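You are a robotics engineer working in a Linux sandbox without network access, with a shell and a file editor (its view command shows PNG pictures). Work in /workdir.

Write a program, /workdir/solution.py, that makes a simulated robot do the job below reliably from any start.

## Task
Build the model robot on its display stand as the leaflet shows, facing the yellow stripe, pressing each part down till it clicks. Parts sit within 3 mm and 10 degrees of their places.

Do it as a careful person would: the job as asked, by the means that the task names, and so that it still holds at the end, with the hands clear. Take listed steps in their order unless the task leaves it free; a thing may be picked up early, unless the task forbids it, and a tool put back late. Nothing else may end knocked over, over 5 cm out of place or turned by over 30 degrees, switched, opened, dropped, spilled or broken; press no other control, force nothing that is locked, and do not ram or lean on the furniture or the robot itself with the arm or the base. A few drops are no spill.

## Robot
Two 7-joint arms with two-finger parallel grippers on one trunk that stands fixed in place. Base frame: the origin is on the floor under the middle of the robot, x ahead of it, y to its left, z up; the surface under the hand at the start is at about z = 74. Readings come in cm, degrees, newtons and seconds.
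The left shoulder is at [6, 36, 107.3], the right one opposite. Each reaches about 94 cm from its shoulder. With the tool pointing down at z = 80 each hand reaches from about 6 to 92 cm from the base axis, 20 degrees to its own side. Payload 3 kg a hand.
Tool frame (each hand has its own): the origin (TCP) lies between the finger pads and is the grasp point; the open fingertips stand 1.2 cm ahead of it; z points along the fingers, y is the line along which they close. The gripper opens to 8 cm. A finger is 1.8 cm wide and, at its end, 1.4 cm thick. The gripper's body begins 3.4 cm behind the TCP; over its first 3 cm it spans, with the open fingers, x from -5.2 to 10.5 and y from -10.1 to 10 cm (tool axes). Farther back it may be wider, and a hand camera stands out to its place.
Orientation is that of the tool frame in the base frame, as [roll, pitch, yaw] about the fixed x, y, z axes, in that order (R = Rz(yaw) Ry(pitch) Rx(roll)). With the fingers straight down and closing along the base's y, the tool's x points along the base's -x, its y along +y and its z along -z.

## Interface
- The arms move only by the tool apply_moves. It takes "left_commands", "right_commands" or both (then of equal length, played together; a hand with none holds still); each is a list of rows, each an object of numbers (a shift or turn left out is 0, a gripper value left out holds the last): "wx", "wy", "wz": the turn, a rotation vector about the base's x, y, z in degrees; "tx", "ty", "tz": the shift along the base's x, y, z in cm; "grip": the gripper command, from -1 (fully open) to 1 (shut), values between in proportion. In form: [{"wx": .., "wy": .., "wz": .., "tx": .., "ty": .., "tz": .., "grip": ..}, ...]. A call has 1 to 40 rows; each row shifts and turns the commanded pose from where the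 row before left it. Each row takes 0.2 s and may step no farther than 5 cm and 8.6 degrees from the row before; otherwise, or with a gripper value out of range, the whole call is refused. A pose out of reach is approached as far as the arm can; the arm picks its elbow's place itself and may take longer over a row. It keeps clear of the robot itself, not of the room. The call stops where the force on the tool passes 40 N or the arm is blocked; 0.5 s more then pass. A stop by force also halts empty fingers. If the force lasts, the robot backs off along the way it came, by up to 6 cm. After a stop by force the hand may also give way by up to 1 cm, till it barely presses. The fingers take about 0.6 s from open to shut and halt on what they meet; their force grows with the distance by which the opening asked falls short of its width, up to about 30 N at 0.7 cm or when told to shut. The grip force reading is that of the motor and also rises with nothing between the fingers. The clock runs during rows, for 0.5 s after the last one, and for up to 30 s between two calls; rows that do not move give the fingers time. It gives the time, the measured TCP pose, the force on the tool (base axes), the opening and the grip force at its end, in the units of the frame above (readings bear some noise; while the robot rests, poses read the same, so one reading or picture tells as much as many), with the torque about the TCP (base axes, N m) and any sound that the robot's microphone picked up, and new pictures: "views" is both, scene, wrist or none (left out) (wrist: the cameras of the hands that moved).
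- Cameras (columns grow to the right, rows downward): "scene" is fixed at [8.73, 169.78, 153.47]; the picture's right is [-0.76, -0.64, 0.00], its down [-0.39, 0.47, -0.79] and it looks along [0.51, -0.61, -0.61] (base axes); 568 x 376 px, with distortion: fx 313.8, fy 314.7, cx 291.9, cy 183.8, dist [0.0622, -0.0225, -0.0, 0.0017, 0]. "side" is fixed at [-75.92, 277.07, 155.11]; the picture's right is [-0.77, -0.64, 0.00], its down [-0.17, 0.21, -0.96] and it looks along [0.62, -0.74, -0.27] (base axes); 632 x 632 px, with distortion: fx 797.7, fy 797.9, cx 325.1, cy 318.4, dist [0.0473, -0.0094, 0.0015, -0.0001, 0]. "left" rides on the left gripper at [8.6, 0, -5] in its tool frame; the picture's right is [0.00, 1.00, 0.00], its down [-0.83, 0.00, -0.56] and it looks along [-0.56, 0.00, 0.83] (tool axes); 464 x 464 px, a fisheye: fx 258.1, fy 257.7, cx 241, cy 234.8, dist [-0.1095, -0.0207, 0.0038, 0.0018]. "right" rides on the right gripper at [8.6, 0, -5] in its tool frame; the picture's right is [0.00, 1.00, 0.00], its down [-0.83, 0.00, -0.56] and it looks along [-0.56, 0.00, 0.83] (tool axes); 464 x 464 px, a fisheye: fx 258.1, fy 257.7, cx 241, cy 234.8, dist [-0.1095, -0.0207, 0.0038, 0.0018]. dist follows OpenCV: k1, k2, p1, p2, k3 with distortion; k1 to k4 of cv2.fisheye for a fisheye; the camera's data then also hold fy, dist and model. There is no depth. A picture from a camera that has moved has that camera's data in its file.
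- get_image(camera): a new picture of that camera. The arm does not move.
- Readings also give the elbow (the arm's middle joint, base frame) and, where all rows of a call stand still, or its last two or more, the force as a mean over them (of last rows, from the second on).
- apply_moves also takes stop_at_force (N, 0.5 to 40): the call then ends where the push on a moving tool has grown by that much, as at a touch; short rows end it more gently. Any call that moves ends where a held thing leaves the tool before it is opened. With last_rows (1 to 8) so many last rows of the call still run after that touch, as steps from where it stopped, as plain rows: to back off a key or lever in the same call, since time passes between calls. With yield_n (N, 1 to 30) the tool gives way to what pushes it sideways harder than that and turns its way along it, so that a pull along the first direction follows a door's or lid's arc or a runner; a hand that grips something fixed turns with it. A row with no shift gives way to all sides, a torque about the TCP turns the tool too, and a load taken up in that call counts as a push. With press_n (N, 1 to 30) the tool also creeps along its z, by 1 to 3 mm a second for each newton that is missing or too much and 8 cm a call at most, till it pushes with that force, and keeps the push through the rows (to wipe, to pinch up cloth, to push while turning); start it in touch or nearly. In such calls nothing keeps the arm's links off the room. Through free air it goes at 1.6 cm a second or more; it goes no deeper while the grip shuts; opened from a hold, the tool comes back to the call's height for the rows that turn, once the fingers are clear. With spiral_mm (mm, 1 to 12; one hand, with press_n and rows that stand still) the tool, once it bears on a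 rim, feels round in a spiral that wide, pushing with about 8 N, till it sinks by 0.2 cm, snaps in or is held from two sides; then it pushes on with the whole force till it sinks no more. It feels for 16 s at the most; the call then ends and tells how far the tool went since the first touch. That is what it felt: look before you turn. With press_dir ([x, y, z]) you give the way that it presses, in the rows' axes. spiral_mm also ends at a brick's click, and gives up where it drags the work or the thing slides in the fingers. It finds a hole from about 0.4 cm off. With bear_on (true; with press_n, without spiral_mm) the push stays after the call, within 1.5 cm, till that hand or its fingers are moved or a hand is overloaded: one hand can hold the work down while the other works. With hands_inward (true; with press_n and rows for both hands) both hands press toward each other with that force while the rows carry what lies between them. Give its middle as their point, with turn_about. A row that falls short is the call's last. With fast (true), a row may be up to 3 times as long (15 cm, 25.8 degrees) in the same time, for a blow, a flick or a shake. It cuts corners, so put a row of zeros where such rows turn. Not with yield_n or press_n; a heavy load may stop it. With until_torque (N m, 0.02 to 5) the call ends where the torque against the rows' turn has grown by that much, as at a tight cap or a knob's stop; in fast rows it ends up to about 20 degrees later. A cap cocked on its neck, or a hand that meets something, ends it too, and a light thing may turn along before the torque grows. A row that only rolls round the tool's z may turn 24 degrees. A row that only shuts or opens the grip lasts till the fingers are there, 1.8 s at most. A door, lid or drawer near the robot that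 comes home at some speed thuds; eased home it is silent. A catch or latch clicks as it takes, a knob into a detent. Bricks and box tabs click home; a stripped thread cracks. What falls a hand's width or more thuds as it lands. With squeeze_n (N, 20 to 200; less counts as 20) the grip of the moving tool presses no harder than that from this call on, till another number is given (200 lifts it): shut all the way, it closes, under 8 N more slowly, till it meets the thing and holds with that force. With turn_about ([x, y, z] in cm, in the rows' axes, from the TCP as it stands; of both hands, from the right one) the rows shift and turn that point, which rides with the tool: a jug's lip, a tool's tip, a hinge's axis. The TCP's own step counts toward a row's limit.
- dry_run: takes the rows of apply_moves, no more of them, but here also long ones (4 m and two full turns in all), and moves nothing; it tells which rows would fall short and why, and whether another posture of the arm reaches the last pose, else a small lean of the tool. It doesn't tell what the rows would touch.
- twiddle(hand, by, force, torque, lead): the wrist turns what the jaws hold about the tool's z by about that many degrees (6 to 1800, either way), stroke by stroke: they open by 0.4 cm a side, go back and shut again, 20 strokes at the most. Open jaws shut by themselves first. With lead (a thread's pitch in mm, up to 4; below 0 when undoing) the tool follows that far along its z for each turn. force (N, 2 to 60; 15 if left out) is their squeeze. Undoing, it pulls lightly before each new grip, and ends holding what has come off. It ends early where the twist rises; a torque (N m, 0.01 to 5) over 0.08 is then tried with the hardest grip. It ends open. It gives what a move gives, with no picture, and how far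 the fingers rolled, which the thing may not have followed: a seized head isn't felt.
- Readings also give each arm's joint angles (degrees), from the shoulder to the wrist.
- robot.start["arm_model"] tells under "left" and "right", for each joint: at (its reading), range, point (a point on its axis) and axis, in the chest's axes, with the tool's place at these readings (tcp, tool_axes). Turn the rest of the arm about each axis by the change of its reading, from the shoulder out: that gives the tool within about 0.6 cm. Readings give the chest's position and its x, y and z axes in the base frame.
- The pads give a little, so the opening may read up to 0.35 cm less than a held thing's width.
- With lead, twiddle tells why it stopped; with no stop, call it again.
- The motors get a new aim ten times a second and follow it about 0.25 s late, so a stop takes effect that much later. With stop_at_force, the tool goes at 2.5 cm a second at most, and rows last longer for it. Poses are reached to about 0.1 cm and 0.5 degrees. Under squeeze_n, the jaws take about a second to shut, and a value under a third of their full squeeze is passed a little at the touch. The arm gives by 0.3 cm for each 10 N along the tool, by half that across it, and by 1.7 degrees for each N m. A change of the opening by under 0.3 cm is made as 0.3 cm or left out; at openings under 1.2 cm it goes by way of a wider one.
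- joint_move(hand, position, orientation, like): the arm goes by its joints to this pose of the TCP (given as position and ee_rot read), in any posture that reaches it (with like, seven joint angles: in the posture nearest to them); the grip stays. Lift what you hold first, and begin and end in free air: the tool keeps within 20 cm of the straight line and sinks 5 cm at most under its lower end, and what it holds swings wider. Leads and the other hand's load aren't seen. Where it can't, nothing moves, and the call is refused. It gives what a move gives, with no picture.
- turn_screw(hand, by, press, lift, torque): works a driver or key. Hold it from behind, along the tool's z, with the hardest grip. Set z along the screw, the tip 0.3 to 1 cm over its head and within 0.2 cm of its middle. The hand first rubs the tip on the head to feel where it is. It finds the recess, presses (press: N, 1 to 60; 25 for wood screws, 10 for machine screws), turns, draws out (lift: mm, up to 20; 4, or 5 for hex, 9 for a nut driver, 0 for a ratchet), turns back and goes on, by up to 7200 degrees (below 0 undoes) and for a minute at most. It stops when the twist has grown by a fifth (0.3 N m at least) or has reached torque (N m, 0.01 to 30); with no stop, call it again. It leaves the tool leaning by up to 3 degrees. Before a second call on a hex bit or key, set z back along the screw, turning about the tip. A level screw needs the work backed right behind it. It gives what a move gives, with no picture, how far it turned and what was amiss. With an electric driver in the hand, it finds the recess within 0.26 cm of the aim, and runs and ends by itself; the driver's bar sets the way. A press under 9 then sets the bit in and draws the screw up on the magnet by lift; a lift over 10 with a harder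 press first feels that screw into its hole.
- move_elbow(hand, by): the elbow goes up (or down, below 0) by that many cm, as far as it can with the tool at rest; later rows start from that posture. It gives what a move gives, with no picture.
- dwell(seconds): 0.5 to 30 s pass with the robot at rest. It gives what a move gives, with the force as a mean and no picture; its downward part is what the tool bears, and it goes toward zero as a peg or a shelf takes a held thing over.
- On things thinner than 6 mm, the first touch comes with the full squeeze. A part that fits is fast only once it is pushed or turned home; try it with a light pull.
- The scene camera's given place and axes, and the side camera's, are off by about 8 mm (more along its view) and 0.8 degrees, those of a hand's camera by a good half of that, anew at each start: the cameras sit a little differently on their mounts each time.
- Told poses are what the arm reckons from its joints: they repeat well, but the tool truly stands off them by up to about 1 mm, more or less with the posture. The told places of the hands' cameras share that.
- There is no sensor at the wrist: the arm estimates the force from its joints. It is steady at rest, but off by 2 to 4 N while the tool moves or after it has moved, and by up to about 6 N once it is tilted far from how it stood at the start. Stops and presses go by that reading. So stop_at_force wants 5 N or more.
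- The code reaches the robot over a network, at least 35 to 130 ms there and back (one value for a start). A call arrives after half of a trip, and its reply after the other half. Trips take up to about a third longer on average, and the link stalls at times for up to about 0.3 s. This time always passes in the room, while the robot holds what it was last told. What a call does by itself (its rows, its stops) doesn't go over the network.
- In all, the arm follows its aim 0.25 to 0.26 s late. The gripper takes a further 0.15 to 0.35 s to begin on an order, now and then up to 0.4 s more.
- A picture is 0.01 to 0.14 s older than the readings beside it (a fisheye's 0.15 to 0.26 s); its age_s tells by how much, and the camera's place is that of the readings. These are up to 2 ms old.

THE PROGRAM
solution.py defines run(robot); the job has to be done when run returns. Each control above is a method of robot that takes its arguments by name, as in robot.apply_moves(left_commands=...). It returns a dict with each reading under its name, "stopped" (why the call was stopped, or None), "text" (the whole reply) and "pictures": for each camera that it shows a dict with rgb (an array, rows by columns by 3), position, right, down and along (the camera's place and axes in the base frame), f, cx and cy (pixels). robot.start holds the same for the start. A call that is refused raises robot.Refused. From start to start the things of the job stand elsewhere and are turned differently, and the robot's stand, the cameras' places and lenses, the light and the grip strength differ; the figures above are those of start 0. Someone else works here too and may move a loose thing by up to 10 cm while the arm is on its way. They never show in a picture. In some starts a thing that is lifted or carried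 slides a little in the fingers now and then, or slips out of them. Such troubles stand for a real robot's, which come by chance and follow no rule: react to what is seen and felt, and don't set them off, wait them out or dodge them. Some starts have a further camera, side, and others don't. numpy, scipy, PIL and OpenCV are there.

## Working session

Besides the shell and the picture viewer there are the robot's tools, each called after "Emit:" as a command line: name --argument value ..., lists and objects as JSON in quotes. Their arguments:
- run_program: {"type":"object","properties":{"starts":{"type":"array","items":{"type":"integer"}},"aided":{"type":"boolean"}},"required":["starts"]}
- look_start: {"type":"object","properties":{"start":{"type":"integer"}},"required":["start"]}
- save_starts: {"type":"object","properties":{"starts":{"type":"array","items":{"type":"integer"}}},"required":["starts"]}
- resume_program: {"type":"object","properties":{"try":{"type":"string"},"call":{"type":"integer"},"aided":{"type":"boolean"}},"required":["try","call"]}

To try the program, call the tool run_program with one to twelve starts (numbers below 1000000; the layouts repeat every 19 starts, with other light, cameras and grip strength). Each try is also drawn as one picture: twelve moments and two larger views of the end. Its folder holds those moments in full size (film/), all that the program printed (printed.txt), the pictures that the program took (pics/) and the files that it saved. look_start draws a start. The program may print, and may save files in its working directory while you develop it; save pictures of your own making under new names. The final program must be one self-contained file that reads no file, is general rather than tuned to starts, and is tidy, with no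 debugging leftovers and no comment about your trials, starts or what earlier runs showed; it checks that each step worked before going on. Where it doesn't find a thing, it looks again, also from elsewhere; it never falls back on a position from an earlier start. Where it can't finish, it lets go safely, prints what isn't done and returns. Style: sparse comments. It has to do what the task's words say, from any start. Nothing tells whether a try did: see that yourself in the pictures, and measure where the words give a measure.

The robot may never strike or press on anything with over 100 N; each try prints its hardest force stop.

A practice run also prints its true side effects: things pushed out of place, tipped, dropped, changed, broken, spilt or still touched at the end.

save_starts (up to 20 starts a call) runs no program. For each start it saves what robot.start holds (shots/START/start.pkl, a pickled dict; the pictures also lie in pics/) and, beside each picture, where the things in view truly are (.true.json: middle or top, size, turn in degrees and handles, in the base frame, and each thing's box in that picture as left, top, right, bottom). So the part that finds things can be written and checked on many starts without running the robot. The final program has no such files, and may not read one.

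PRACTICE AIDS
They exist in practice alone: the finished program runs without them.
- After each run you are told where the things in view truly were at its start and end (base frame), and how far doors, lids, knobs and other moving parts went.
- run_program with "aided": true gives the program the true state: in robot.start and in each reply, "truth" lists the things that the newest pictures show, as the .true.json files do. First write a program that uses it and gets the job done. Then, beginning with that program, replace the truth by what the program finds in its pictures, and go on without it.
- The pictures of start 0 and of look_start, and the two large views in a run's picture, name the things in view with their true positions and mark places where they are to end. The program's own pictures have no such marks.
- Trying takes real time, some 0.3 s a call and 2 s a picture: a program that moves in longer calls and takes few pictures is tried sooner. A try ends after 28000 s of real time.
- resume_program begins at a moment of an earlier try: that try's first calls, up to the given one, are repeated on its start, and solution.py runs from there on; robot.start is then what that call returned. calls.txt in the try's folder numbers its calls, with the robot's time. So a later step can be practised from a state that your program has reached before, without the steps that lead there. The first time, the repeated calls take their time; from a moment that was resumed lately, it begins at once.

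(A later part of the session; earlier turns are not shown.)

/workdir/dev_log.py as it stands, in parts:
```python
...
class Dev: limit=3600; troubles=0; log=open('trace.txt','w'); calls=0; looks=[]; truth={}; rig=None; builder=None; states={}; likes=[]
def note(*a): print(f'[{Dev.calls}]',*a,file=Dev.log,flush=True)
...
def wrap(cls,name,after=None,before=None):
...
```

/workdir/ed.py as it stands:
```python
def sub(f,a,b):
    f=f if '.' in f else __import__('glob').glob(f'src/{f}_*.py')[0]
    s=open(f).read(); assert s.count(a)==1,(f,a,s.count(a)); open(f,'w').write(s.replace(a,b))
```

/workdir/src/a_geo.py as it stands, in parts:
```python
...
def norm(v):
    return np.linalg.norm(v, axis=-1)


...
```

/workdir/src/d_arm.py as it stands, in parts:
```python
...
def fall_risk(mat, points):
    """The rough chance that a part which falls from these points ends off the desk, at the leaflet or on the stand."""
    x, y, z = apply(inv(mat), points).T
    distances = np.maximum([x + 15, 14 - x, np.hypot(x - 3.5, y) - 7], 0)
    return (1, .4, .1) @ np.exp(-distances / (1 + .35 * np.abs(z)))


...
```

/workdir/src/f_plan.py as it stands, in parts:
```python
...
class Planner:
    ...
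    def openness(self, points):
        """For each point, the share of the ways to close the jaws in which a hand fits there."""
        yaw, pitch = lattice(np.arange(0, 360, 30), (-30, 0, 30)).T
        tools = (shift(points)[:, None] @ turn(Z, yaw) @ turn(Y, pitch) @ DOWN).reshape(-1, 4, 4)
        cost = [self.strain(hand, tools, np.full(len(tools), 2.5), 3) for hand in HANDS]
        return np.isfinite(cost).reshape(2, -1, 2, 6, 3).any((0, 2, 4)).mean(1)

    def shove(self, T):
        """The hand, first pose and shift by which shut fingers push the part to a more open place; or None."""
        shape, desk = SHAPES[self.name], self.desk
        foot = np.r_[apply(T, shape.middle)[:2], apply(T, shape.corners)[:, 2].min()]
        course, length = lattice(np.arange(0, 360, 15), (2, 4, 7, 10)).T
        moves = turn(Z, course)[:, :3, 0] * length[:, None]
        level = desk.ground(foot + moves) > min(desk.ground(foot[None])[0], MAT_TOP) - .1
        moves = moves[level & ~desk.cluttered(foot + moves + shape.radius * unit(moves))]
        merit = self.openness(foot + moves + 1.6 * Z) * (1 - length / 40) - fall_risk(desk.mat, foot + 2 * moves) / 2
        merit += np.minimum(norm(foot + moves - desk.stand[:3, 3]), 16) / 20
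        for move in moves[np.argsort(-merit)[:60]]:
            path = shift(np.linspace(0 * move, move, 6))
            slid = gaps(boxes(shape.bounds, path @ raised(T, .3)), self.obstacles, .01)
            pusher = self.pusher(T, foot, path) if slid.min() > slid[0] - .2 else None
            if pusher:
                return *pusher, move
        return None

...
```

```bash
cd /workdir; cat src/i_job.py
```

```text
from h_push import *


# ---------------------------------------------------------------- building

class Builder:
    def __init__(self, rig):
        self.rig, self.shunned, self.surveys = rig, [], 0
        self.doubts, self.pops = {}, 0  # how much each joint is suspected of being loose; how many came apart
        self.desk, self.parks, views = get_bearings(rig)
        self.sort_out(views, 0)
        self.desk.note_clutter(views)

    def planner(self, name):
        return Planner(self.rig, self.desk, name, self.parks, self.shunned)

    @contextmanager
    def trying(self, hand, tool):
        """Makes later plans shun a tool pose at which a step fails."""
        try:
            yield
        except Trouble as trouble:
            if self.rig.dropped is None and not isinstance(trouble, Moved):
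                self.shunned.append((hand, tool))
            raise

    # moving about

    def move(self, hand, goal):
        self.rig.travel(hand, goal, self.desk.obstacles())

    def park(self, hand):
        """Takes a hand out of the way. An arm that is too twisted for that is first unwound in free air."""
        rig, goal = self.rig, self.parks[hand]
        if apart(rig.tool(hand), goal)[0] > 2:
            try:
                self.move(hand, goal)
            except NoWay:
                aloft = goal[:3, 3] + lattice((0, -8), -SIDE[hand] * np.array([0, 20, 40]), [6])
                rig.take(hand, placed(rig.tool(hand), aloft), norm(aloft - goal[:3, 3]), self.desk.obstacles())
                rig.unwind(hand)
                self.move(hand, goal)
            rig.unwind(hand)

    def back_off(self, hand):
        self.rig.line(hand, backed(self.rig.tool(hand), BACK + .5), stop_at_force=15)

    def let_go(self, hand):
        self.rig.load[hand] = None
        self.rig.grip(hand, self.rig.width(hand) + SLACK + .1)
        self.back_off(hand)

    # looking for things

    def sort_out(self, views, margin):
        desk = self.desk
        names = [name for name in SEATS if name not in (*desk.built, *desk.parts)]
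        desk.search(views, names, desk.mat[:2, 3] - (16.5, 49 + margin), desk.mat[:2, 3] + (14.6 + margin, 49 + margin),
                    count=6 + margin, on_stand=margin > 0, lowest=.3)

    def survey(self, sought, views):
        """Adds pictures of the whole desk to the given ones, and looks anew for a part and for all that are in doubt."""
        desk = self.desk
        self.surveys += 1
        for hand in HANDS:
            self.park(OTHER[hand])
            self.rig.grip(hand, 8)
            views = views + overlook(self.rig, hand, desk.mat[:3, 3], desk.obstacles(), self.surveys)
        for name, T in list(desk.parts.items()):
            seeing = settled(views, SHAPES[name], T, desk.bodies(T[:3, 3], name))[0]
            if name == sought or self.surveys % 3 == 0 or not seeing or desk.weigh(name, T, seeing).quality < .45:
                del desk.parts[name]
        self.sort_out(views, 7)

    def look_round(self, target, distance=17):
        """Two pictures of a place from different sides, taken by an empty hand."""
        rig, views = self.rig, []
        hand = min(HANDS, key=lambda hand: (bool(rig.load[hand]), SIDE[hand] * (self.desk.mat[1, 3] / 2 - target[1])))
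        if not rig.load[OTHER[hand]]:
            self.park(OTHER[hand])
        if rig.posture(hand)[1] > 40:
            self.park(hand)
        rig.grip(hand, 8)
        for _ in range(2):
            poses, sight, cost = rig.stances(hand, target, distance, (25, 40), self.desk.obstacles())
            for view in views:
                cost += np.maximum(55 - angle(target - view.eye, sight), 0) / 8
            rig.take(hand, poses, cost, self.desk.obstacles())
            views.append(rig.look(hand))
        return views

    def locate(self, name):
        """Finds a loose part and measures its pose from close by. Gives the pictures."""
        desk, views, target = self.desk, [], self.desk.stand[:3, 3]
        for attempt in range(10):
            if attempt == 6:
                desk.misses = []
            if name not in desk.parts or len(desk.misses) % 3 == 2:
                self.survey(name, views)
            if name not in desk.parts and views:
                with suppress(NoWay):
                    views = self.look_round(target, 22)
                desk.search(views, [name], target[:2] - 12, target[:2] + 12, on_stand=True, lowest=.3)
            if name in desk.parts:
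                T = desk.parts[name]
                target = apply(T, SHAPES[name].middle)
                try:
                    views = self.look_round(target, 17 + 2 * (attempt % 3))
                except NoWay:
                    desk.misses.append(desk.parts.pop(name))
                    continue
                desk.review(views, target, name)
                desk.search(views, [name], target[:2] - 3, target[:2] + 3, .2, 12, True, .38 if attempt else .6)
                if name in desk.parts:
                    return views
                desk.misses += [T] if attempt else []
                desk.search(views, [name], target[:2] - 12, target[:2] + 12, on_stand=True, lowest=.55)
        raise Lost(f'the {name} is nowhere to be seen')

    def find_stand(self):
        desk = self.desk
        for distance in (30, 36, 42):
            views = self.look_round(desk.stand[:3, 3], distance)
            stand = spot_stand(views, desk.stand[:2, 3] - 12, desk.stand[:2, 3] + 12, model(desk.built))
            if stand is not None:
                stand = placed(turn(Z, heading(stand)), [*stand[:2, 3], MAT_TOP + 1.4])
                desk.stand = fit(views, model(desk.built), stand, slack=ON_MAT)
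                return
        raise Lost('the model no longer stands on the mat')

    def follow_stand(self, view, hand):
        """Refits the stand's pose by the model in a picture."""
        desk, shape = self.desk, model(self.desk.built)
        bodies = [(SHAPES[self.rig.load[hand].name], self.rig.part(hand))] if self.rig.load[hand] else []
        for reaches in ((5, 3, 2, 1.5), (20, 14, 10, 7, 5, 3, 2, 1.5)):
            stand = fit([view], shape, desk.stand, reaches, bodies, ON_MAT)
            if likeness([view], shape, stand, bodies).quality > .45:
                desk.stand = stand
                return
        raise Moved('the stand is not where it was')

    def inspect(self, hand, views, extra=()):
        """Refits the held part's pose in the hand; it may have slid or turned between the pads.

        The extra pictures count only where it has.
        """
        rig, load = self.rig, self.rig.load[hand]
        shape, tool, bodies = SHAPES[load.name], rig.tool(hand), [(model(self.desk.built), self.desk.stand)]
        prior, fits, play = tool @ load.pose, [], .18 if extra else .25
        points = apply(prior, shape.points)
        views = [v for v in (*views, *extra) if v.clear(points, bodies).mean() > max(.6 * v.clear(points).mean(), .2)]
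        if not views:
            return
        for degrees, sink in ((0, 0), (0, .5), (14, 0), (-14, 0), (0, 1.1), (30, .3), (-30, .3)):
            T = shift(-sink * Z) @ tool @ turn(Y, degrees) @ load.pose
            T = fit(views, shape, T, (9, 6, 4, 3, 2, 1.5), bodies, (.15, .2, .3, 4, 12, 4), tool)
            quality = likeness(views, shape, T, bodies).quality
            fits.append((quality - .04 * bool(fits) - min(apart(T, prior)[1] / 100, .25), quality, T))
            if fits[0][1] > .7 and alike(load.name, fits[0][2], prior, play, 4):
                break
        _, quality, T = max(fits, key=lambda f: f[0])
        if quality < .3:
            raise Unsure(f'the {load.name} does not sit in the {hand} hand as expected')
        near, main = alike(load.name, T, prior, play, 4), [v for v in views if v not in extra] or views
        unmoved = fit(main, shape, T if near else prior, (2, 1.5), bodies, (.04, .2, .04, 1, 3, 1), tool, prior)
        if near or likeness(views, shape, unmoved, bodies).quality > max(quality - .1, .5):
            T = unmoved
        rig.load[hand] = load._replace(pose=inv(tool) @ T)

    # handling a part

    def seize(self, hand, name, T, grasp, width):
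        """From just behind the grasp, takes hold of the part at T."""
        rig, tool = self.rig, T @ grasp
        rig.line(hand, backed(tool, BACK - .5))
        if rig.line(hand, tool, .5, stop_at_force=10):
            rig.settle(hand, tool)
            pose, opening = inv(rig.tool(hand)) @ T, rig.grip(hand, 0)
            square = squared(name, pose, opening)
            if max(min(width, square.width) - .7, EMPTY) < opening < width + .4:
                rig.load[hand] = Load(name, inv(square.pose), opening)
                return
            rig.grip(hand, width + SLACK)
        self.shunned.append((hand, tool))
        rig.line(hand, backed(tool))
        raise Trouble(f'the {hand} hand did not get hold of the {name}')

    def shove(self, name, plan):
        """Slides a part out of a tight spot with shut fingers. Tells whether they got behind it."""
        if not plan:
            return False
        rig, (hand, start, move) = self.rig, plan
        self.park(OTHER[hand])
        rig.grip(hand, 0)
        self.shunned.append((hand, start))
        self.move(hand, backed(start))
        rig.look(hand)
        behind = rig.line(hand, start, .5, stop_at_force=8)
        if behind:
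            rig.line(hand, shift(move) @ start, .3, stop_at_force=8)
            self.desk.parts[name] = shift(rig.tool(hand)[:3, 3] - start[:3, 3]) @ self.desk.parts[name]
            rig.line(hand, start, .5, stop_at_force=8)
        rig.line(hand, backed(start), stop_at_force=15)
        return behind

    def fetch(self, name):
        rig, desk, shape = self.rig, self.desk, SHAPES[name]
        views = self.locate(name)
        T, planner = desk.parts[name], self.planner(name)
        pick = planner.from_rest(T)[1] or planner.askew(T)
        if not pick and desk.weigh(name, T, views).quality > .55 and self.shove(name, planner.shove(T)):
            return
        desk.misses.append(T)
        if not pick:
            raise Trouble(f'no grasp reaches the {name}')
        hand, grasp = pick.hand, inv(T) @ pick.tool
        self.park(OTHER[hand])
        rig.grip(hand, pick.width + SLACK)
        with self.trying(hand, pick.tool):
            self.move(hand, backed(pick.tool))
        view, bodies = rig.look(hand), desk.bodies(T[:3, 3], name)
        T = fit(views + [view], shape, T, (3, 2, 1.5), bodies, (.3, .3, .1, 3, 3, 5))
        if likeness([view], shape, T, bodies).quality < .3:
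            raise Trouble(f'the {name} is no longer where it was')
        self.seize(hand, name, T, grasp, pick.width)
        del desk.parts[name]
        desk.misses = []
        rig.line(hand, raised(rig.tool(hand), 3), 1., stop_at_force=15)
        self.inspect(hand, [rig.look(hand)])

    def lay(self, hand, plan):
        rig, name = self.rig, self.rig.load[hand].name
        lying = plan.tool @ rig.load[hand].pose
        self.move(hand, raised(plan.tool, 3))
        self.inspect(hand, [rig.look(hand)])
        tool = rig.tool(hand)
        lowest = min(apply(rig.part(hand), SHAPES[name].corners)[:, 2].min() - .03,
                     bottom(gripper(tool, rig.width(hand), SLACK)) - .15)
        rig.line(hand, raised(tool, MAT_TOP - lowest), .4, stop_at_force=8)
        self.let_go(hand)
        self.desk.parts[name] = lying

    def put_down(self, hand):
        """Sets a part down by touch where there is room, however it sits in the hand."""
        rig, name = self.rig, self.rig.load[hand].name
        planner, tool = self.planner(name), rig.tool(hand)
        level = placed(tool if angle(tool[:3, 2], -Z) < 48 else DOWN, 2.5 * Z)
        tools = np.array([shift(spot) @ turn(Z, yaw) @ level for spot in planner.free_spots(hand) for yaw in range(0, 360, 30)])
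        cost = planner.strain(hand, tools, np.full(len(tools), rig.width(hand)), 3) + norm(tools[:, :3, 3] - tool[:3, 3]) / 20
        rig.take(hand, raised(tools, 2 * SHAPES[name].radius - 1), cost, self.desk.obstacles())
        tool = rig.tool(hand)
        rig.line(hand, raised(tool, MAT_TOP + .2 - bottom(gripper(tool, rig.width(hand), SLACK))), .25, stop_at_force=6)
        self.desk.guess(name, rig.part(hand))
        self.let_go(hand)

    def hand_over(self, giver, plan):
        rig, taker, name = self.rig, OTHER[giver], self.rig.load[giver].name
        grasp, width = plan.next_grasp.pose, plan.next_grasp.width
        planned = rig.load[giver].pose
        self.move(giver, plan.tool)
        self.inspect(giver, [rig.look(giver)])
        if not alike(name, planned, rig.load[giver].pose, .3, 6):
            return
        rig.grip(taker, width + SLACK)
        self.move(taker, backed(rig.part(giver) @ grasp))
        self.inspect(giver, [rig.look(giver), rig.look(taker)])
        if not alike(name, planned, rig.load[giver].pose, .4, 8):
            return
        self.seize(taker, name, rig.part(giver), grasp, width)
        self.let_go(giver)
        self.inspect(taker, [rig.look(taker), rig.look(giver)])

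    # fitting a part

    def seat(self, hand, plan):
        rig, desk, name = self.rig, self.desk, self.rig.load[hand].name
        planned = rig.load[hand].pose
        turned = inv(desk.seat(name)) @ plan.tool @ planned

        def above(height, aside=0):
            return desk.seat(name) @ shift(aside + height * Z) @ turned @ inv(rig.load[hand].pose)

        def clearance(height, aside, cap):
            tools = above(height, aside).reshape(-1, 4, 4)
            return gaps(joined(boxes(SHAPES[name].bounds, tools @ planned), gripper(tools, rig.width(hand))), desk.things(), cap)

        hover = next((height for height in np.arange(4.5, 12, 1.5) if clearance(height, 0, 2.)[0] > 1.5), 4.5)
        heights = np.linspace(PEG + .8, hover, 8)[:, None]
        wide = max(lattice((0, -.4, .4), (0, -.4, .4), [0]), key=lambda by: clearance(heights, by, .6).min() - .2 * norm(by))
        self.move(hand, above(hover, wide))
        brace = self.ready_brace(hand, name, plan.tool)
        for height, aside, helped in ((PEG + .8, wide, brace), (PEG + .35, 0, None)):
            view = rig.look(hand)
            self.inspect(hand, [view], [rig.look(OTHER[hand])] if helped else [])
            self.follow_stand(view, hand)
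            gap = self.off_seat(hand)[2]
            if not alike(name, planned, rig.load[hand].pose, .4, 8):
                rig.line(hand, raised(rig.tool(hand), max(hover - gap, .5)))
                return
            if apart(rig.tool(hand), above(gap, aside))[0] > .15:
                rig.line(hand, above(gap, aside))
            if not rig.line(hand, above(height, aside), .5, stop_at_force=10):
                raise Trouble(f'the {name} meets something on its way down')
        idle, heard = rig.force(hand), rig.heard
        self.find_peg(hand, above, idle)
        try:
            if rig.heard == heard and (brace or lever(name) < UNBRACED):
                self.press_home(hand, idle, brace)
        finally:
            if rig.heard != heard or name not in SNUG or rig.load[hand] and self.off_seat(hand)[2] < SUNK:
                desk.built += (name,)
                self.doubts = {**dict.fromkeys(self.doubts, .4), name: .3 if rig.snapped(heard) else 1}
                self.let_go(hand)
        if name not in desk.built:
            raise Trouble(f'the {name} does not go down on its peg')

    def off_seat(self, hand):
        return apply(inv(self.desk.seat(self.rig.load[hand].name)), self.rig.part(hand)[:3, 3])

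    def find_peg(self, hand, above, idle):
        """Feels about over the peg with light touches till the held part sinks onto it."""
        rig, (name, pose, width) = self.rig, self.rig.load[hand]
        firm, touches, top = 50 / max(lever(name), 4.5), np.zeros((0, 3)), PEG
        for _ in range(20):
            rig.settle(hand, above(top + .22, next_probe(touches)), pose[:3, 3], .045)
            push = Push(rig, hand, {hand: idle})
            push.bear(TOUCH, PEG + .7, .35 * firm)
            if .07 < top - self.off_seat(hand)[2] < .44:
                push.bear(.8 * firm, PEG + .7, .35 * firm)
            touches = np.vstack([touches, self.off_seat(hand)])
            height = touches[-1, 2]
            if -.42 < height < top - (.16 if name in SNUG else .33) and rig.heard == push.heard:
                return
            push.ease()
            if rig.snapped(push.heard):
                return
            if height < 0 or rig.heard != push.heard:
                break
            if len(touches) == 3 and touches[:, 2].min() > PEG + .25:
                # The part hangs lower than it seemed, so it is also farther along the camera's line of sight.
                sight = unit(rig.part(hand)[:3, 3] - (rig.tool(hand) @ rig.mount[hand])[:3, 3])
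                error = (touches[:, 2].min() - PEG) * np.r_[.7 * sight[:2], -1]
                rig.load[hand] = Load(name, inv(rig.tool(hand)) @ shift(error) @ rig.part(hand), width)
                touches += error @ self.desk.stand[:3, :3]
            top = np.clip(np.median(touches[:, 2]), PEG, PEG + .25)
        raise Trouble(f'the {name} does not find its peg')

    def at_brace(self, brace, gap=.5):
        return raised(self.desk.stand @ brace.pose, -gap * brace.sense)

    def ready_brace(self, hand, name, tool):
        """Where a push from this pose needs a brace, brings the other hand's shut fingers before one."""
        if name not in BRACES:
            return None
        rig, helper, planner = self.rig, OTHER[hand], self.planner(name)
        cost = planner.bracing(hand, tool[None], np.array([rig.width(hand)]))[0]
        rig.grip(helper, 0)
        for i in np.argsort(cost)[:min(np.isfinite(cost).sum(), 5)]:
            brace = planner.braces[helper].pick(i)
            try:
                self.move(helper, backed(self.at_brace(brace)))
                return brace
            except NoWay:
                self.shunned.append((helper, self.at_brace(brace)))
        return None

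    def press_home(self, hand, idle, brace):
        """From a light touch, pushes harder till something clicks."""
        rig, helper, idle = self.rig, OTHER[hand], {hand: idle}
        if brace:
            rig.line(helper, backed(self.at_brace(brace), BACK - .5))
            if not rig.line(helper, self.at_brace(brace), .4, stop_at_force=7):
                self.shunned.append((helper, self.at_brace(brace)))
                raise Trouble(f'the {helper} hand meets something on its way to the brace')
            rig.line(helper, self.at_brace(brace, .2))
            idle[helper] = rig.force(helper)
        push = Push(rig, hand, idle)
        try:
            push.bear(FULL, .8, brace=brace)
        finally:
            push.ease()
        if brace:
            rig.line(helper, self.at_brace(brace))
            self.back_off(helper)

    def poke(self, name):
        """Presses with shut fingers on the model's top over a part's socket."""
        rig, desk, planner = self.rig, self.desk, self.planner(name)
        spots = pokes(name, desk.built)
        cost = [planner.pressing(hand, desk.stand @ spots, np.full(len(spots), -SLACK), 4.5) for hand in HANDS]
        cost = cost + np.sqrt(angle(spots[:, :3, 2], -Z)) / 2
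        side, i = np.unravel_index(cost.argmin(), cost.shape)
        hand, tool = HANDS[side], desk.stand @ spots[i]
        if cost[side, i] == np.inf:
            return
        self.park(OTHER[hand])
        rig.grip(hand, 0)
        with self.trying(hand, tool):
            self.move(hand, backed(tool))
            brace = self.ready_brace(hand, name, tool)
            if brace:
                rig.look(OTHER[hand])
            elif lever(name) > UNBRACED:
                raise NoWay(f'the model cannot be braced for the {name}')
            self.follow_stand(rig.look(hand), hand)
            rig.line(hand, backed(desk.stand @ spots[i], BACK - .5))
            rig.line(hand, desk.stand @ spots[i], .3, stop_at_force=7)
            idle = np.minimum(rig.force(hand), 4)
            Push(rig, hand, {hand: idle}).bear(TOUCH, 1.5, 2.5)
            self.press_home(hand, idle, brace)
        self.back_off(hand)

    def sits(self, name):
        """Whether the part that was put on last is seen on its seat."""
        desk, shape, rest = self.desk, SHAPES[name], model(self.desk.built[:-1])
        views = self.look_round(apply(desk.seat(name), shape.middle), 19)
        desk.stand = fit(views, rest, desk.stand, (10, 7, 5, 3, 2), [(shape, desk.seat(name))], ON_MAT)
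        T = fit(views, shape, raised(desk.seat(name), .15), (5, 3, 2, 1.5), [(rest, desk.stand)], (.1, .1, .2, 3, 3, 3))
        return likeness(views, shape, T, [(rest, desk.stand)]).quality > .35

    def secure(self, name):
        """If the clicks heard do not add up, looks for the part and presses on the joints that may be loose."""
        rig, desk, doubts = self.rig, self.desk, self.doubts
        if rig.clicks() < len(desk.built) and not self.sits(name):
            desk.built = desk.built[:-1]
            del doubts[name]
            desk.guess(name, desk.seat(name))
            raise Trouble(f'the {name} has come off again')
        for _ in range(12):
            if rig.heard.count('pop') > self.pops:
                self.pops = rig.heard.count('pop')
                for joint, doubt in (('green arm', .2), ('red arm', .2), (name, .7), ('waist', 2)):
                    if joint in desk.built:
                        doubts[joint] = max(doubts.get(joint, 0), doubt)
            if rig.clicks() >= len(desk.built):
                doubts.clear()
            if max(doubts.values(), default=0) < .15:
                return
            joint = max(doubts, key=doubts.get)
            doubts[joint] *= .8
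            self.poke(joint)
            doubts[joint] *= .4

    # the whole job

    def advance(self, name):
        """Takes the next step that brings a part toward its seat."""
        hand = next((hand for hand in HANDS if self.rig.load[hand]), None)
        if hand is None:
            return self.fetch(name)
        self.park(OTHER[hand])
        plan = self.planner(name).from_hand(hand)
        if not plan.step:
            return self.put_down(hand)
        with self.trying(hand, plan.tool):
            {'seat': self.seat, 'pass': self.hand_over, 'lay': self.lay}[plan.step](hand, plan)

    def recover(self, name, trouble, stuck):
        """Gets the hands clear after a step that failed, and finds out what has changed."""
        rig, desk = self.rig, self.desk
        if rig.dropped is not None and name not in desk.built and not any(rig.load.values()):
            desk.guess(name, rig.dropped)
        rig.dropped = None
        for hand in sorted(HANDS, key=lambda hand: bool(rig.load[hand])):
            body = Boxes(*(a[None] for a in rig.standing(hand)))
            if gaps(body, joined(desk.things(), rig.standing(OTHER[hand])))[0] < 1.5 or isinstance(trouble, Moved):
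                if rig.load[hand]:
                    rig.line(hand, raised(rig.tool(hand), 3.5), stop_at_force=15)
                else:
                    self.back_off(hand)
        for hand in sorted(HANDS, key=lambda hand: bool(rig.load[hand])) if stuck else ():
            with suppress(NoWay):
                self.park(hand)
        if isinstance(trouble, Moved):
            self.find_stand()
        for hand in HANDS:
            if isinstance(trouble, Unsure) and rig.load[hand]:
                self.park(OTHER[hand])
                self.put_down(hand)

    def add(self, name):
        """Gets one part from where it lies to its seat, and makes sure that it holds."""
        self.shunned, trouble, blocked = [], None, 0
        for _ in range(40):
            try:
                blocked = blocked + 1 if isinstance(trouble, NoWay) else 0
                if trouble:
                    self.recover(name, trouble, blocked > 5)
                trouble = None
                if name not in self.desk.built:
                    self.advance(name)
                if name in self.desk.built:
                    return self.secure(name)
            except Lost:
                raise
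            except (Trouble, ValueError) as error:
                trouble = error
        raise Lost(f'the {name} could not be fitted ({trouble})')

    def withdraw(self):
        """Sets down whatever is still held and takes both hands clear."""
        for hand in 2 * sorted(HANDS, key=lambda hand: bool(self.rig.load[hand])):
            try:
                if self.rig.load[hand]:
                    self.put_down(hand)
                self.park(hand)
            except Trouble as trouble:
                print(f'While withdrawing: {trouble}.')


def run(robot):
    rig, builder = Rig(robot), None
    for _ in range(3):
        try:
            builder = builder or Builder(rig)
        except Trouble as trouble:
            print(f'Looking again: {trouble}.')
    if builder is None:
        print('Nothing is built: the stand and the mat could not be made out.')
        return
    try:
        for name in SEATS:
            builder.add(name)
    except Lost as trouble:
        print(f'Cannot go on: {trouble}.')
    builder.withdraw()
    missing = [name for name in SEATS if name not in builder.desk.built]
    print('Not fitted: ' + ', '.join(missing) + '.' if missing else 'All parts are on the model.')
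    if rig.clicks() < len(builder.desk.built):
        print(f'Not heard to click home: {len(builder.desk.built) - rig.clicks()} of the joints.')
```

```bash
cd /workdir; cat dev_log.py; cat d76.py; cat mk.py; cat build.py; sed -n 160,185p src/f_plan.py
```

```text
import pickle,time,traceback
NAME={'green trimmed leg':'green leg','red trimmed leg':'red leg','green trimmed arm':'green arm','red trimmed arm':'red arm','green shoulder guard':'green guard','red shoulder guard':'red guard','robot waist':'waist','robot chest':'chest','robot backpack':'backpack','robot head':'head','yellow beacon':'beacon','robot shield':'shield','robot mallet':'mallet','display stand':'stand'}
np.set_printoptions(precision=2,suppress=True,linewidth=200)
class Dev: limit=3600; troubles=0; log=open('trace.txt','w'); calls=0; looks=[]; truth={}; rig=None; builder=None; states={}; likes=[]
def note(*a): print(f'[{Dev.calls}]',*a,file=Dev.log,flush=True)
def six(D): x=untwist(D); return np.r_[x[:3],np.degrees(x[3:])]
def wrap(cls,name,after=None,before=None):
    f=getattr(cls,name) if not isinstance(cls,dict) else cls[name]
    def g(*a,**k):
        b=before(*a,**k) if before else None
        r=f(*a,**k)
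        if after: after(r,b,*a,**k)
        return r
    if isinstance(cls,dict): cls[name]=g
    else: setattr(cls,name,g)
def _call(r,b,rig,control,**k):
    Dev.rig=rig; s=rig.state
    old=Dev.truth.get('stand')
    for t in s.get('truth') or (): Dev.truth[NAME.get(t['name'],t['name'])]=t
    new=Dev.truth.get('stand'); yaw=lambda t:[v for k,v in t.items() if 'turn' in k or 'yaw' in k][0]
    if old and (norm(np.subtract(old['centre'],new['centre']))>.25 or abs(yaw(old)-yaw(new))>1.5): note('   STAND MOVED',old['centre'],yaw(old),new['centre'],yaw(new),control,[a for a in k if 'comm' in a])
    if control=='move_elbow': note('   elbow',k['hand'],round(b[0]),'->',round(rig.posture(k['hand'])[1]),'tool',np.round(apart(b[1],rig.told(k['hand'])),2),f"{s['t']-b[2]:.0f}s")
    if s['t']>Dev.limit or Dev.troubles>14: raise SystemError('dev limit')
    if s['stopped']: note('   STOP',s['stopped'].split(';')[0][11:90],[rig.force(h).round() for h in HANDS if h+'_commands' in k])
    for line in s['text'].splitlines():
        if line.startswith('heard'): note('   ',line)
wrap(Rig,'call',_call,lambda rig,control,**k:control=='move_elbow' and (rig.posture(k['hand'])[1],rig.told(k['hand']),rig.state['t']))
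def _look(view,b,rig,hand):
    d=Dev.builder and getattr(Dev.builder,'desk',None)
    view.number=len(Dev.looks)
    ok,png=cv2.imencode('.png',rig.state['pictures'][hand]['rgb'])
    Dev.looks.append(dict(call=Dev.calls,hand=hand,png=png,pic={k:v for k,v in rig.state['pictures'][hand].items() if k!='rgb'},pose=view.pose,tools={h:rig.tool(h) for h in HANDS},told={h:rig.told(h) for h in HANDS},
        joints={h:rig.joints(h) for h in HANDS},widths={h:rig.width(h) for h in HANDS},load={h:rig.load[h] and tuple(rig.load[h]) for h in HANDS},truth=rig.state.get('truth'),
        stand=d and d.stand,built=d and d.built,parts=d and dict(d.parts),mat=rig.mat,raw=rig.base[hand]@view.told@rig.fix[hand]))
wrap(Rig,'look',_look)
def _nudge(r,b,rig,shifts,count=1):
    P=Dev.push
    if count==1: Dev.rungs.append(' '.join(f"{rig.tool(h)[2,3]-Dev.tops[h]:.2f}|"+','.join(f'{c:.0f}' for c in rig.force(h)-P.idle[h]) for h in P.idle))
wrap(Rig,'nudge',_nudge)
def _b0(P,*a,**k):
    Dev.push=P; Dev.rungs=[]; Dev.tops={h:P.rig.tool(h)[2,3] for h in HANDS}
def _bear(r,b,P,n,*a,**k):
    rig,h=P.rig,P.hand; d=Dev.builder.desk; L=rig.load[h]
    at=(inv(d.seat(L.name))@rig.part(h))[:3,3] if L else (inv(d.stand)@rig.tool(h))[:3,3]
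    note('   bear',round(n),'at',at,'F',(rig.force(h)-P.idle[h]).round(),', '.join(rig.heard[len(P.heard):]),'n',len(Dev.rungs))
    if n>20: note('      rungs',' ; '.join(Dev.rungs))
wrap(Push,'bear',_bear,_b0)
wrap(Builder,'ready_brace',lambda r,b,B,hand,name,tool:r and note('  brace',r.sense,r.pose[:3,3],r.pose[:3,2].round(1),round(float(r.cost),1),'look',len(Dev.looks)-1,'off',round(B.rig.posture(OTHER[hand])[1])))
wrap(Builder,'recover',None,lambda B,name,t,stuck:not isinstance(t,Trouble) and note(' ERROR',''.join(traceback.format_exception(t))[-700:]))
wrap(globals(),'likeness',lambda r,b,*a,**k:Dev.likes.append(round(float(r.quality),2)))
def _ins0(B,hand,views,extra=()): Dev.likes=[]; return B.rig.load[hand].pose
def _ins(r,b,B,hand,views,extra=()):
    L=B.rig.load[hand]; D=L.pose@inv(b); c=b[:3,3]
    note('   inspect',hand,[v.number for v in (*views,*extra)],'socket',apply(D,c)-c,'rot',six(D)[3:].round(1),Dev.likes)
    for v in views: Dev.looks[v.number]['held']=(L.name,B.rig.part(hand))
wrap(Builder,'inspect',_ins,_ins0)
def _fs0(B,*a): Dev.likes=[]; return B.desk.stand
def _fs(r,b,B,view,hand):
    note('   stand',six(inv(b)@B.desk.stand)[[0,1,5]],Dev.likes,'pin',apply(view.pose@inv(Dev.looks[view.number]['raw']),B.rig.tool(hand)[:3,3])-B.rig.tool(hand)[:3,3]); Dev.looks[view.number]['stand']=B.desk.stand
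wrap(Builder,'follow_stand',_fs,_fs0)
wrap(Builder,'sits',lambda r,b,B,name:note('  sits',r,Dev.likes[-1:]))
def _travel(r,b,rig,hand,goal,obstacles):
    q,off=rig.posture(hand); gap=gaps(links(rig.chain[hand],rig.joints(hand)[None]),obstacles)[0]
    if gap<.5: note('   ARM NEAR',hand,round(gap,1),'off',round(off),rig.joints(hand).round(),q.round())
wrap(Rig,'travel',_travel)
def _search(r,b,d,views,names,low,high,*a,**k):
    off={n:round(float(norm(apply(d.parts[n],SHAPES[n].middle)-Dev.truth[n]['centre'])),1) for n in names if n in d.parts and n in Dev.truth}
    note('  search',[v.number for v in views],names[0] if len(names)==1 else len(names),'missing',[n for n in names if n not in d.parts],'best',max(Dev.likes,default=0),'off',{n:o for n,o in off.items() if o>.3 or len(names)==1},f'{time.process_time()-b:.0f}s')
def _s0(*a,**k): Dev.likes=[]; return time.process_time()
wrap(Desk,'search',_search,_s0)
wrap(Planner,'from_hand',lambda p,b,P,hand:note('  plan',hand,p.step,round(float(p.cost),1),p.step and f'tilt {angle(p.tool[:3,2],-Z):.0f}',f'{time.process_time()-b:.0f}s'),_s0)
wrap(Builder,'seize',lambda r,b,B,hand,name,T,grasp,width:note('  seized',hand,'close','xyz'[np.abs(grasp[:3,1]).argmax()],grasp[:3,3],grasp[:3,2].round(1),'w',round(float(width),2),B.rig.width(hand),'like',b),lambda *a:Dev.likes[-1:])
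def _snap(B,*a):
    r=B.rig
    Dev.states[Dev.calls]=pickle.dumps(dict(desk={**vars(B.desk),'fixtures':tuple(B.desk.fixtures),'leaflet':None},builder={k:v for k,v in vars(B).items() if k not in('rig','desk')},chain={h:vars(r.chain[h]) for h in HANDS},
        load={h:r.load[h] and tuple(r.load[h]) for h in HANDS},rig={k:v for k,v in vars(r).items() if k not in('robot','state','chain','load')},state={k:v for k,v in r.state.items() if k not in('pictures','truth')}))
for m in('fetch','seat','hand_over','lay','poke','put_down'): wrap(Builder,m,None,_snap)
def resumed(robot,blob):
    S=pickle.loads(blob); new=lambda c,d:(o:=c.__new__(c),vars(o).update(d))[0]
    rig=new(Rig,S['rig']); rig.robot=robot; rig.state={**S['state'],**robot.start}; rig.chain={h:new(Chain,S['chain'][h]) for h in HANDS}; rig.load={h:L and Load(*L) for h,L in S['load'].items()}
    B=new(Builder,S['builder']); B.rig=rig; B.desk=new(Desk,S['desk']); B.desk.fixtures=Boxes(*B.desk.fixtures); B.desk.misses=[]; B.desk.clutter=getattr(B.desk,'clutter',np.zeros((0,2))); B.doubts=getattr(B,'doubts',{}); B.pops=getattr(B,'pops',0); B.desk.leaflet=Boxes(*(a[8:9] for a in B.desk.fixtures)); rig.heard=tuple(re.findall('snap|pop',str(rig.heard))); return B
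class Counted:
    def __init__(s,robot): s.robot=robot
    def __getattr__(s,k):
        f=getattr(s.robot,k)
        if k in('start','Refused'): return f
        def g(*a,**kw): Dev.calls+=1; return f(*a,**kw)
        return g
def _add(B,name): Dev.builder=B; note(name.upper(),'t',round(B.rig.state['t']),'cpu',round(time.process_time()))
wrap(Builder,'add',None,_add)
wrap(Builder,'sort_out',None,lambda B,*a:setattr(Dev,'builder',B))
wrap(Builder,'shove',lambda r,b,B,name,plan:note('  shove',r,plan and (plan[0],plan[1][:3,3],plan[1][:3,2],plan[2])))
for m in('survey','find_stand','lay','hand_over','put_down','poke'): wrap(Builder,m,None,lambda *a,m=m:note(' ',m))
wrap(Rig,'find_way',lambda r,b,rig,hand,goal,o:r is None and note('   no way',hand,goal[:3,3],f'{time.process_time()-b:.0f}s'),lambda *a:time.process_time())
_init=Trouble.__init__
def _trouble(self,*a):
    _init(self,*a)
    if not isinstance(self,NoWay): note(' TROUBLE',*a,Dev.likes[-3:]); Dev.troubles+=1+4*('find its peg' in a[0])
Trouble.__init__=_trouble
_run=run
def run(robot):
    Dev.t0=time.time()
    try:
        if 'RESUME' in globals():
            Dev.calls=RESUME[0]; Dev.limit+=max(robot.start['t']-1500,0); B=Dev.builder=resumed(Counted(robot),RESUME[1])
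            for name in [n for n in SEATS if n not in B.desk.built][:RESUME[2]]: B.add(name)
            if 'experiment' in globals(): experiment(B)
            B.withdraw()
        else: _run(Counted(robot))
    except Exception as e: print('FAILED',repr(e)); isinstance(e,SystemError) or note(traceback.format_exc()[-900:])
    B=Dev.builder
    print('built',B and len(B.desk.built),'calls',Dev.calls,'pictures',len(Dev.looks),'cpu',round(time.process_time()),'min',round((time.time()-Dev.t0)/60),'MB',__import__('resource').getrusage(0).ru_maxrss//1024)
    pickle.dump(Dev.states,open('states.pkl','wb'))
    pickle.dump(dict(looks=Dev.looks,fixtures=B and tuple(B.desk.fixtures)),open('log.pkl','wb'))
from fuzz import *
# tight spots: how many are reachable, at once or after shoves
def can(P,T): return any(np.isfinite(P.best_turned(P.strain,h,T,P.grasps,P.grasps.cost,3)[0]).any() for h in HANDS)
def tight(seed):
    B,n,_=case(seed); d=B.desk; del d.parts[n]; rng=np.random.default_rng(seed+999)
    while True:
        R=rests(n,-5 if n=='beacon' else 4); p=np.array([rng.uniform(-6,14.5),rng.uniform(-16,16),.02]); T=d.mat@shift(p)@turn(Z,rng.uniform(0,360))@R[rng.integers(len(R))]
        T=raised(T,d.ground(apply(d.mat,p)[None],.3)[0]-MAT_TOP)
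        if gaps(boxes(SHAPES[n].bounds,raised(T,.3)[None]),d.obstacles())[0]>.05: break
    d.parts[n]=T; return B,n,f'{seed} {n} stand {d.stand[:2,3].round()} at {p[:2].round()}'
if __name__=='__main__':
  ok=0
  for seed in eval(sys.argv[1]):
    B,n,text=tight(seed) if seed>=0 else (state('029_start127',612),'beacon','127'); d=B.desk; T=d.parts[n]; out=[]; t=time.time()
    for k in range(4):
        P=B.planner(n)
        if can(P,T): out.append('ok'); break
        if P.askew(T): out.append('askew'); break
        s=P.shove(T)
        if not s: out.append('NONE'); break
        out.append(f'{s[0][0]} {s[2][:2].round(1)} tilt {angle(s[1][:3,2],-Z):.0f}'); T=d.parts[n]=shift(s[2]-.4*unit(s[2]))@T
    if out==['ok']: ok+=1
    else: print(text,*out,f'{time.time()-t:.0f}s',flush=True)
  print('ok at once',ok)
# mk.py            : dev build;   mk.py RUN CALL [parts] : dev build that resumes (prints the call to resume at)
import sys,glob,pickle,os
files=sorted(glob.glob('src/[a-z]_*.py'))+['dev_log.py']
if len(sys.argv)>1:
    S=pickle.load(open(glob.glob(f'runs/{sys.argv[1]}*')[0]+'/states.pkl','rb')); call=max(c for c in S if c<=int(sys.argv[2]))
    open('/tmp/resume.py','w').write(f'RESUME=({call},{S[call]!r},{sys.argv[3] if len(sys.argv)>3 else 13})\n'); files.append('/tmp/resume.py'); print('resume at',call)
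files+=sys.argv[4:]
os.system('python3 build.py '+' '.join(files))
import re,sys,glob
files=sys.argv[1:] or sorted(glob.glob('src/[a-z]_*.py'))
out='\n\n'.join(re.sub(r'^from [a-z]_\w+ import \*\n+','',open(f).read(),flags=re.M) for f in files)
open('solution.py','w').write(out); print(len(out.splitlines()),'lines')
        cost = np.zeros(len(tools))
        for other, tool in self.shunned:
            if other == hand:
                turned = np.degrees(norm(untwist(inv(tool) @ tools)[:, 3:]))
                cost += 4 * (norm(tools[:, :3, 3] - tool[:3, 3]) < 2.5) * np.clip(1.5 - turned / 30, 0, 1)
        return cost

    def arm(self, hand, tools):
        """The boxes of wrist and forearm at these tool poses, and the degrees left to the joints' limits."""
        q, room = self.rig.chain[hand].inverse(tools)
        return joined(links(self.rig.chain[hand], q), boxes(PALM[5:], tools)), room

    def slant(self, hand, tools):
        """The cost of a tool that leans, and of a camera that does not look down on the mat."""
        tilt, glance = angle(tools[:, :3, 2], -Z), angle((tools @ self.rig.mount[hand])[:, :3, 2], -Z)
        return np.where((tilt < 92) & (glance < 66), (tilt / 50) ** 2 + (glance / 55) ** 4, np.inf)

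    def strain(self, hand, tools, widths, lift):
        """The cost of tool poses at which the jaws shut or open; inf where the hand does not fit or reach."""
        cost = self.slant(hand, tools)
        i = np.flatnonzero(np.isfinite(cost))
        for moved, weight in ((tools, .2), (backed(tools, 2), .1), (backed(tools), .1), (raised(tools, lift / 2), .1),
                              (raised(tools, lift), .1)):
            gap = gaps(gripper(moved[i], widths[i], SLACK), self.obstacles, 1.)
            cost[i] += np.where(gap > .1, weight / np.maximum(gap, .1) - weight, np.inf)
            i = i[gap > .1]
```

```bash
cd /workdir; export OMP_NUM_THREADS=1; python3 - <<'E'
from ed import sub
sub('f',"""        merit = self.openness(foot + moves + 1.6 * Z) * (1 - length / 40) - fall_risk(desk.mat, foot + 2 * moves) / 2
""","""        if not len(moves):
            return None
        merit = self.openness(foot + moves + 1.6 * Z) * (1 - norm(moves) / 40) - fall_risk(desk.mat, foot + 2 * moves) / 2
""")
s=open('dev_log.py').read()
s=s.replace("""wrap(Builder,'recover',None,lambda B,name,t,stuck:not isinstance(t,Trouble) and note(' ERROR',''.join(traceback.format_exception(t))[-700:]))""","""def _rec(B,name,t,stuck):
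    if not isinstance(t,Trouble): note(' ERROR',''.join(traceback.format_exception(t))[-700:]); Dev.troubles+=4
wrap(Builder,'recover',None,_rec)""")
open('dev_log.py','w').write(s)
E
python3 mk.py; timeout 550 python3 d76.py '[-1,52,86,114]' 2>&1 | tail -20; cat src/e_desk.py
```

```text
2576 lines
127 r [-5.  -8.7] tilt 30 ok 36s
52 beacon stand [68.  0.] at [9. 0.] l [ 1.  -3.9] tilt 52 ok 65s
86 beacon stand [61.  2.] at [11. -1.] r [ -0. -10.] tilt 47 ok 88s
114 green guard stand [60. -1.] at [3. 6.] l [-8.7  5. ] tilt 77 ok 16s
ok at once 0
from d_arm import *


# ---------------------------------------------------------------- the work place

# In the mat's frame: the mat, the desk, margins round them where other things stand, the wall and its cabinet.
ROOM = [(-12, 12, -44, 44, -.8, 0), (-15, 60, -90, 90, -10, -.8), (26, 60, -90, 90, 0, 12), (-15, 60, 56, 90, 0, 14),
        (-15, 60, -90, -56, 0, 12), (-15, 26, -56, -51, 0, 3), (-99, 60, -90, -75, 0, 90), (-10, 60, -90, -61, 20, 52)]
LEAFLET_LEAN = 36


@lru_cache(None)
def model(built):
    """The stand with the parts built so far."""
    return Shape(SOLIDS['stand'] + [solid._replace(corners=solid.corners + SEATS[name])
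                                    for name in built for solid in SOLIDS[name]])


def blobs(views, mat, xs, ys, z, colours):
    """The patches of some colours on the desk, each as its places in the mat's frame."""
    places = lattice(xs, ys, [z])
    found = (desk_map(views, apply(mat, places), colours) > .55).reshape(len(xs), -1)
    labels, count = ndimage.label(ndimage.binary_opening(found))
    return [places[labels.ravel() == k + 1] for k in range(count)]


def find_leaflet(views, mat):
    sheets = blobs(views, mat, np.arange(12, 20, .2), np.arange(-56, 56, .2), -.8, [WHITE, GREY])
    sheet = max(sheets, key=lambda places: np.ptp(places[:, 1]), default=None)
    if sheet is None or np.ptp(sheet[:, 1]) < 40:
        foot, right, left = 14, -56, 56
    else:
        foot = np.median([sheet[sheet[:, 1] == y, 0].min() for y in np.unique(sheet[:, 1])]) - .3
        right, left = sheet[:, 1].min() - 2, sheet[:, 1].max() + 2
    return boxes([(0, 6, right, left, 0, 34)], mat @ shift([foot, 0, -.8]) @ turn(Y, LEAFLET_LEAN))


def find_posts(views, mat):
    found = []
    for places in blobs(views, mat, np.arange(-11, 11, .2), np.arange(-43, 43, .2), .2, [WOOD]):
        middle = np.median(places, 0)
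        wooden = desk_map(views, apply(mat, middle + np.arange(12)[:, None] * .4 * Z), [WOOD])
        if len(places) > 12:
            found.append(np.repeat(middle * (1, 1, 0), 2) + (-1, 1, -1, 1, 0, .7 + .4 * np.r_[wooden > .8 * wooden[0], False].argmin()))
    return boxes(np.reshape(found, (-1, 6)), mat)


def find_clutter(views, mat):
    """Tall boxes over the bulky things that stand just beyond the mat's ends, low ones over broad things behind it."""
    xs, ys, found = np.arange(-12, 18, .5), np.arange(45, 64, .5), []
    for side in (1, -1):
        covered = desk_map(views, apply(mat, lattice(xs, side * ys, [-.8])), [WOOD, BLUE]) < .4
        bulky = ndimage.binary_opening(covered.reshape(len(xs), -1), np.ones((9, 9)))
        found += [(x - 1, x + 2.5, *sorted((side * (ys[row.argmax()] - 1), side * 62)), 0, 12)
                  for x, row in zip(xs[::4], bulky.reshape(-1, 4, len(ys)).any(1)) if row[:24].any()]
    for places in blobs(views, mat, np.arange(12.5, 26, .3), np.arange(-56, 56, .3), 0., [DARK, GREY, WHITE]):
        (x, right, _), (back, left, _) = np.percentile(places, (2, 98), 0)
        if 8 < left - right < 30 and back > 24:
            found.append((max(x - .4, 13.6), 26, right - .5, left + .5, -.8, 1.3))
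    return boxes(np.reshape(found, (-1, 6)), mat)


class Desk:
    """What is known of the mat, the stand, the loose parts and what else is in the way."""

    def __init__(self, views, mat, stand):
        self.mat, self.stand = mat, stand
        self.parts, self.built, self.misses, self.clutter = {}, (), [], np.zeros((0, 2))
        self.leaflet = find_leaflet(views, mat)
        self.fixtures = joined(boxes(ROOM, mat), self.leaflet, find_posts(views, mat), find_clutter(views, mat))

    def seat(self, name):
        return self.stand @ shift(SEATS[name])

    def ground(self, points, ramp=2.5):
        beyond = (np.abs(apply(inv(self.mat), points)[:, :2]) - (12, 44)).max(1)
        x, y = np.abs(apply(inv(self.stand), points)[:, :2]).T
        on_stand = (x < 6.8) & (y < 5.8) & (x + y < 10.2)
        return MAT_TOP + 1.4 * on_stand - MAT_THICKNESS * np.clip((beyond + .3) / ramp, 0, 1)

    def note_clutter(self, views):
        """Remembers the places round the mat that other things take up, so that these are not taken for parts."""
        places = apply(self.mat, lattice(np.arange(-13, 40, .5), np.arange(-68, 68, .5), [-MAT_THICKNESS]))
        taken = (desk_map(views, places, [WOOD, BLUE]) < .4) & (self.ground(places, 1) < MAT_TOP - .7)
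        for name, T in self.parts.items():
            taken &= norm(places - apply(T, SHAPES[name].middle)) > SHAPES[name].radius + 2
        self.clutter = places[taken, :2]

    def cluttered(self, points):
        return cKDTree(self.clutter).query(points[:, :2], distance_upper_bound=.6)[0] < np.inf

    def bodies(self, near, but=None):
        """The things that may hide what is at a point."""
        return [(model(self.built), self.stand)] + [(SHAPES[name], T) for name, T in self.parts.items()
                                                    if name != but and norm(T[:3, 3] - near) < 13]

    def things(self, but=None):
        return joined(boxes(model(self.built).bounds, self.stand),
                      *(boxes(SHAPES[name].bounds, T) for name, T in self.parts.items() if name != but))

    def obstacles(self, but=None):
        return joined(self.fixtures, self.things(but))

    def overlaps(self, name, T, others):
        core = SHAPES[name].bounds + np.tile((.3, -.3), 3)
        return gaps(boxes(core[(np.diff(core)[:, ::2] > 0).all(1)], T[None]), others, .1)[0] < 0

    def mimicry(self, name, T, view):
        """The share of a part's solids that have the same colour behind them on the model."""
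        shape, built, back = SHAPES[name], model(self.built), inv(self.stand)
        eye = apply(back, view.eye)
        depth, which, _ = built.cast(eye, apply(back @ T, shape.bounds.reshape(-1, 3, 2).mean(2)) - eye)
        return np.mean(np.isfinite(depth) & (built.colours[which] == shape.colours))

    def weigh(self, name, T, views):
        """A part's likeness, lowered where it would sink in, float or lean, may be another thing, or was reached for in vain."""
        bodies = self.bodies(T[:3, 3], name)
        like = likeness(views, SHAPES[name], T, bodies[:1])
        if .25 < like.quality < .75 and len(bodies) > 1:
            like = Likeness(*np.mean([like, likeness(views, SHAPES[name], T, bodies)], 0))
        corners = apply(T, SHAPES[name].corners)
        lowest = (corners[:, 2] - self.ground(corners, .3)).min()
        doubt = .4 * max(-.2 - lowest, 0) + .15 * np.clip(lowest - .25, 0, 1) + .03 * (T[2, 2] < .8)
        doubt += .08 * (self.ground(corners) > MAT_TOP).all() + .5 * np.mean([self.mimicry(name, T, view) for view in views]) ** 2
        doubt += .15 * np.clip(-.3 - gaps(boxes(SHAPES[name].bounds, T[None]), self.leaflet)[0], 0, 2)
        ups = [(rest @ symmetries(name))[:, 2, :3] for rest in rests(name, 0)]
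        doubt += .1 * (angle(np.vstack(ups), T[2, :3]).min() > 25) + .4 * self.cluttered(corners).mean()
        doubt += .12 * sum(apart(T, missed, SHAPES[name].middle)[0] < 2.5 for missed in self.misses)
        return like._replace(quality=min(like.quality, 2 * like.edges) - doubt)

    def guess(self, name, T):
        """Takes a part to lie on the mat below a pose."""
        self.parts[name] = shift([*apply(T, SHAPES[name].middle)[:2], MAT_TOP]) @ rests(name, 4)[0]

    def review(self, views, near, but):
        """Looks anew for the parts near a point that the pictures do not show at their places."""
        for name, T in list(self.parts.items()):
            middle, bodies = apply(T, SHAPES[name].middle), self.bodies(T[:3, 3], name)
            seeing = [view for view in views if view.clear(middle[None], bodies)[0] and angle(view.eye - middle, Z) < 55]
            if name != but and norm(middle - near) < 16 and seeing and likeness(seeing, SHAPES[name], T, bodies).quality < .2:
                self.search(views, [name], middle[:2] - 12, middle[:2] + 12)

    def search(self, views, names, low, high, cell=CELL, count=6, on_stand=False, lowest=.45):
        """Finds loose parts, the clearest first; what is found is ruled out for the others."""
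        for name in names:
            self.parts.pop(name, None)
        hiding = [(model(self.built), self.stand)]
        sweep, found = Sweep(views, low, high, self.ground, hiding, cell), []
        sweep.cover(self.leaflet._replace(half=self.leaflet.half + 2.5), 1, .7)
        sweep.cover(self.leaflet._replace(pose=shift(1.5 * X) @ self.leaflet.pose), 1)
        sweep.cover(boxes([(-7, 7, -6, 6, -3, 3)], self.stand), 0, .7 * on_stand)
        sweep.trust[self.cluttered(sweep.places)] *= .6
        for least, number, leaning in ((.75, count, False), (.62, 2 * count, False), (lowest, 3 * count, True)):
            taken = self.things()
            sweep.cover(taken, 1.1)
            for name in set(names) - set(self.parts):
                for T in sweep.guesses(name, number) + (sweep.guesses(name, 2 * count, True) if leaning else []):
                    seeing, T = settled(views, SHAPES[name], T, hiding)
                    if seeing:
                        found.append((self.weigh(name, T, seeing), name, T))
            assigned = set(self.parts)
            for like, name, T in sorted(found, key=lambda f: -f[0].score):
                if name not in assigned and like.quality > lowest and not self.overlaps(name, T, taken):
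                    assigned.add(name)
                    taken = joined(taken, boxes(SHAPES[name].bounds, T))
                    if like.quality > least:
                        self.parts[name] = T
            if set(names) <= set(self.parts):
                break
```

```bash
cd /workdir; export OMP_NUM_THREADS=1; python3 mk.py 029_start127 565 1; ls runs | tail -20
```

```text
2579 lines
resume at 561
027_start121
027_start122
027_start123
027_start124
027_start125
028_start122
029_start126
029_start127
029_start128
029_start129
029_start130
029_start131
029_start132
029_start133
029_start134
029_start135
029_start136
029_start137
030_start135
031_start127
```

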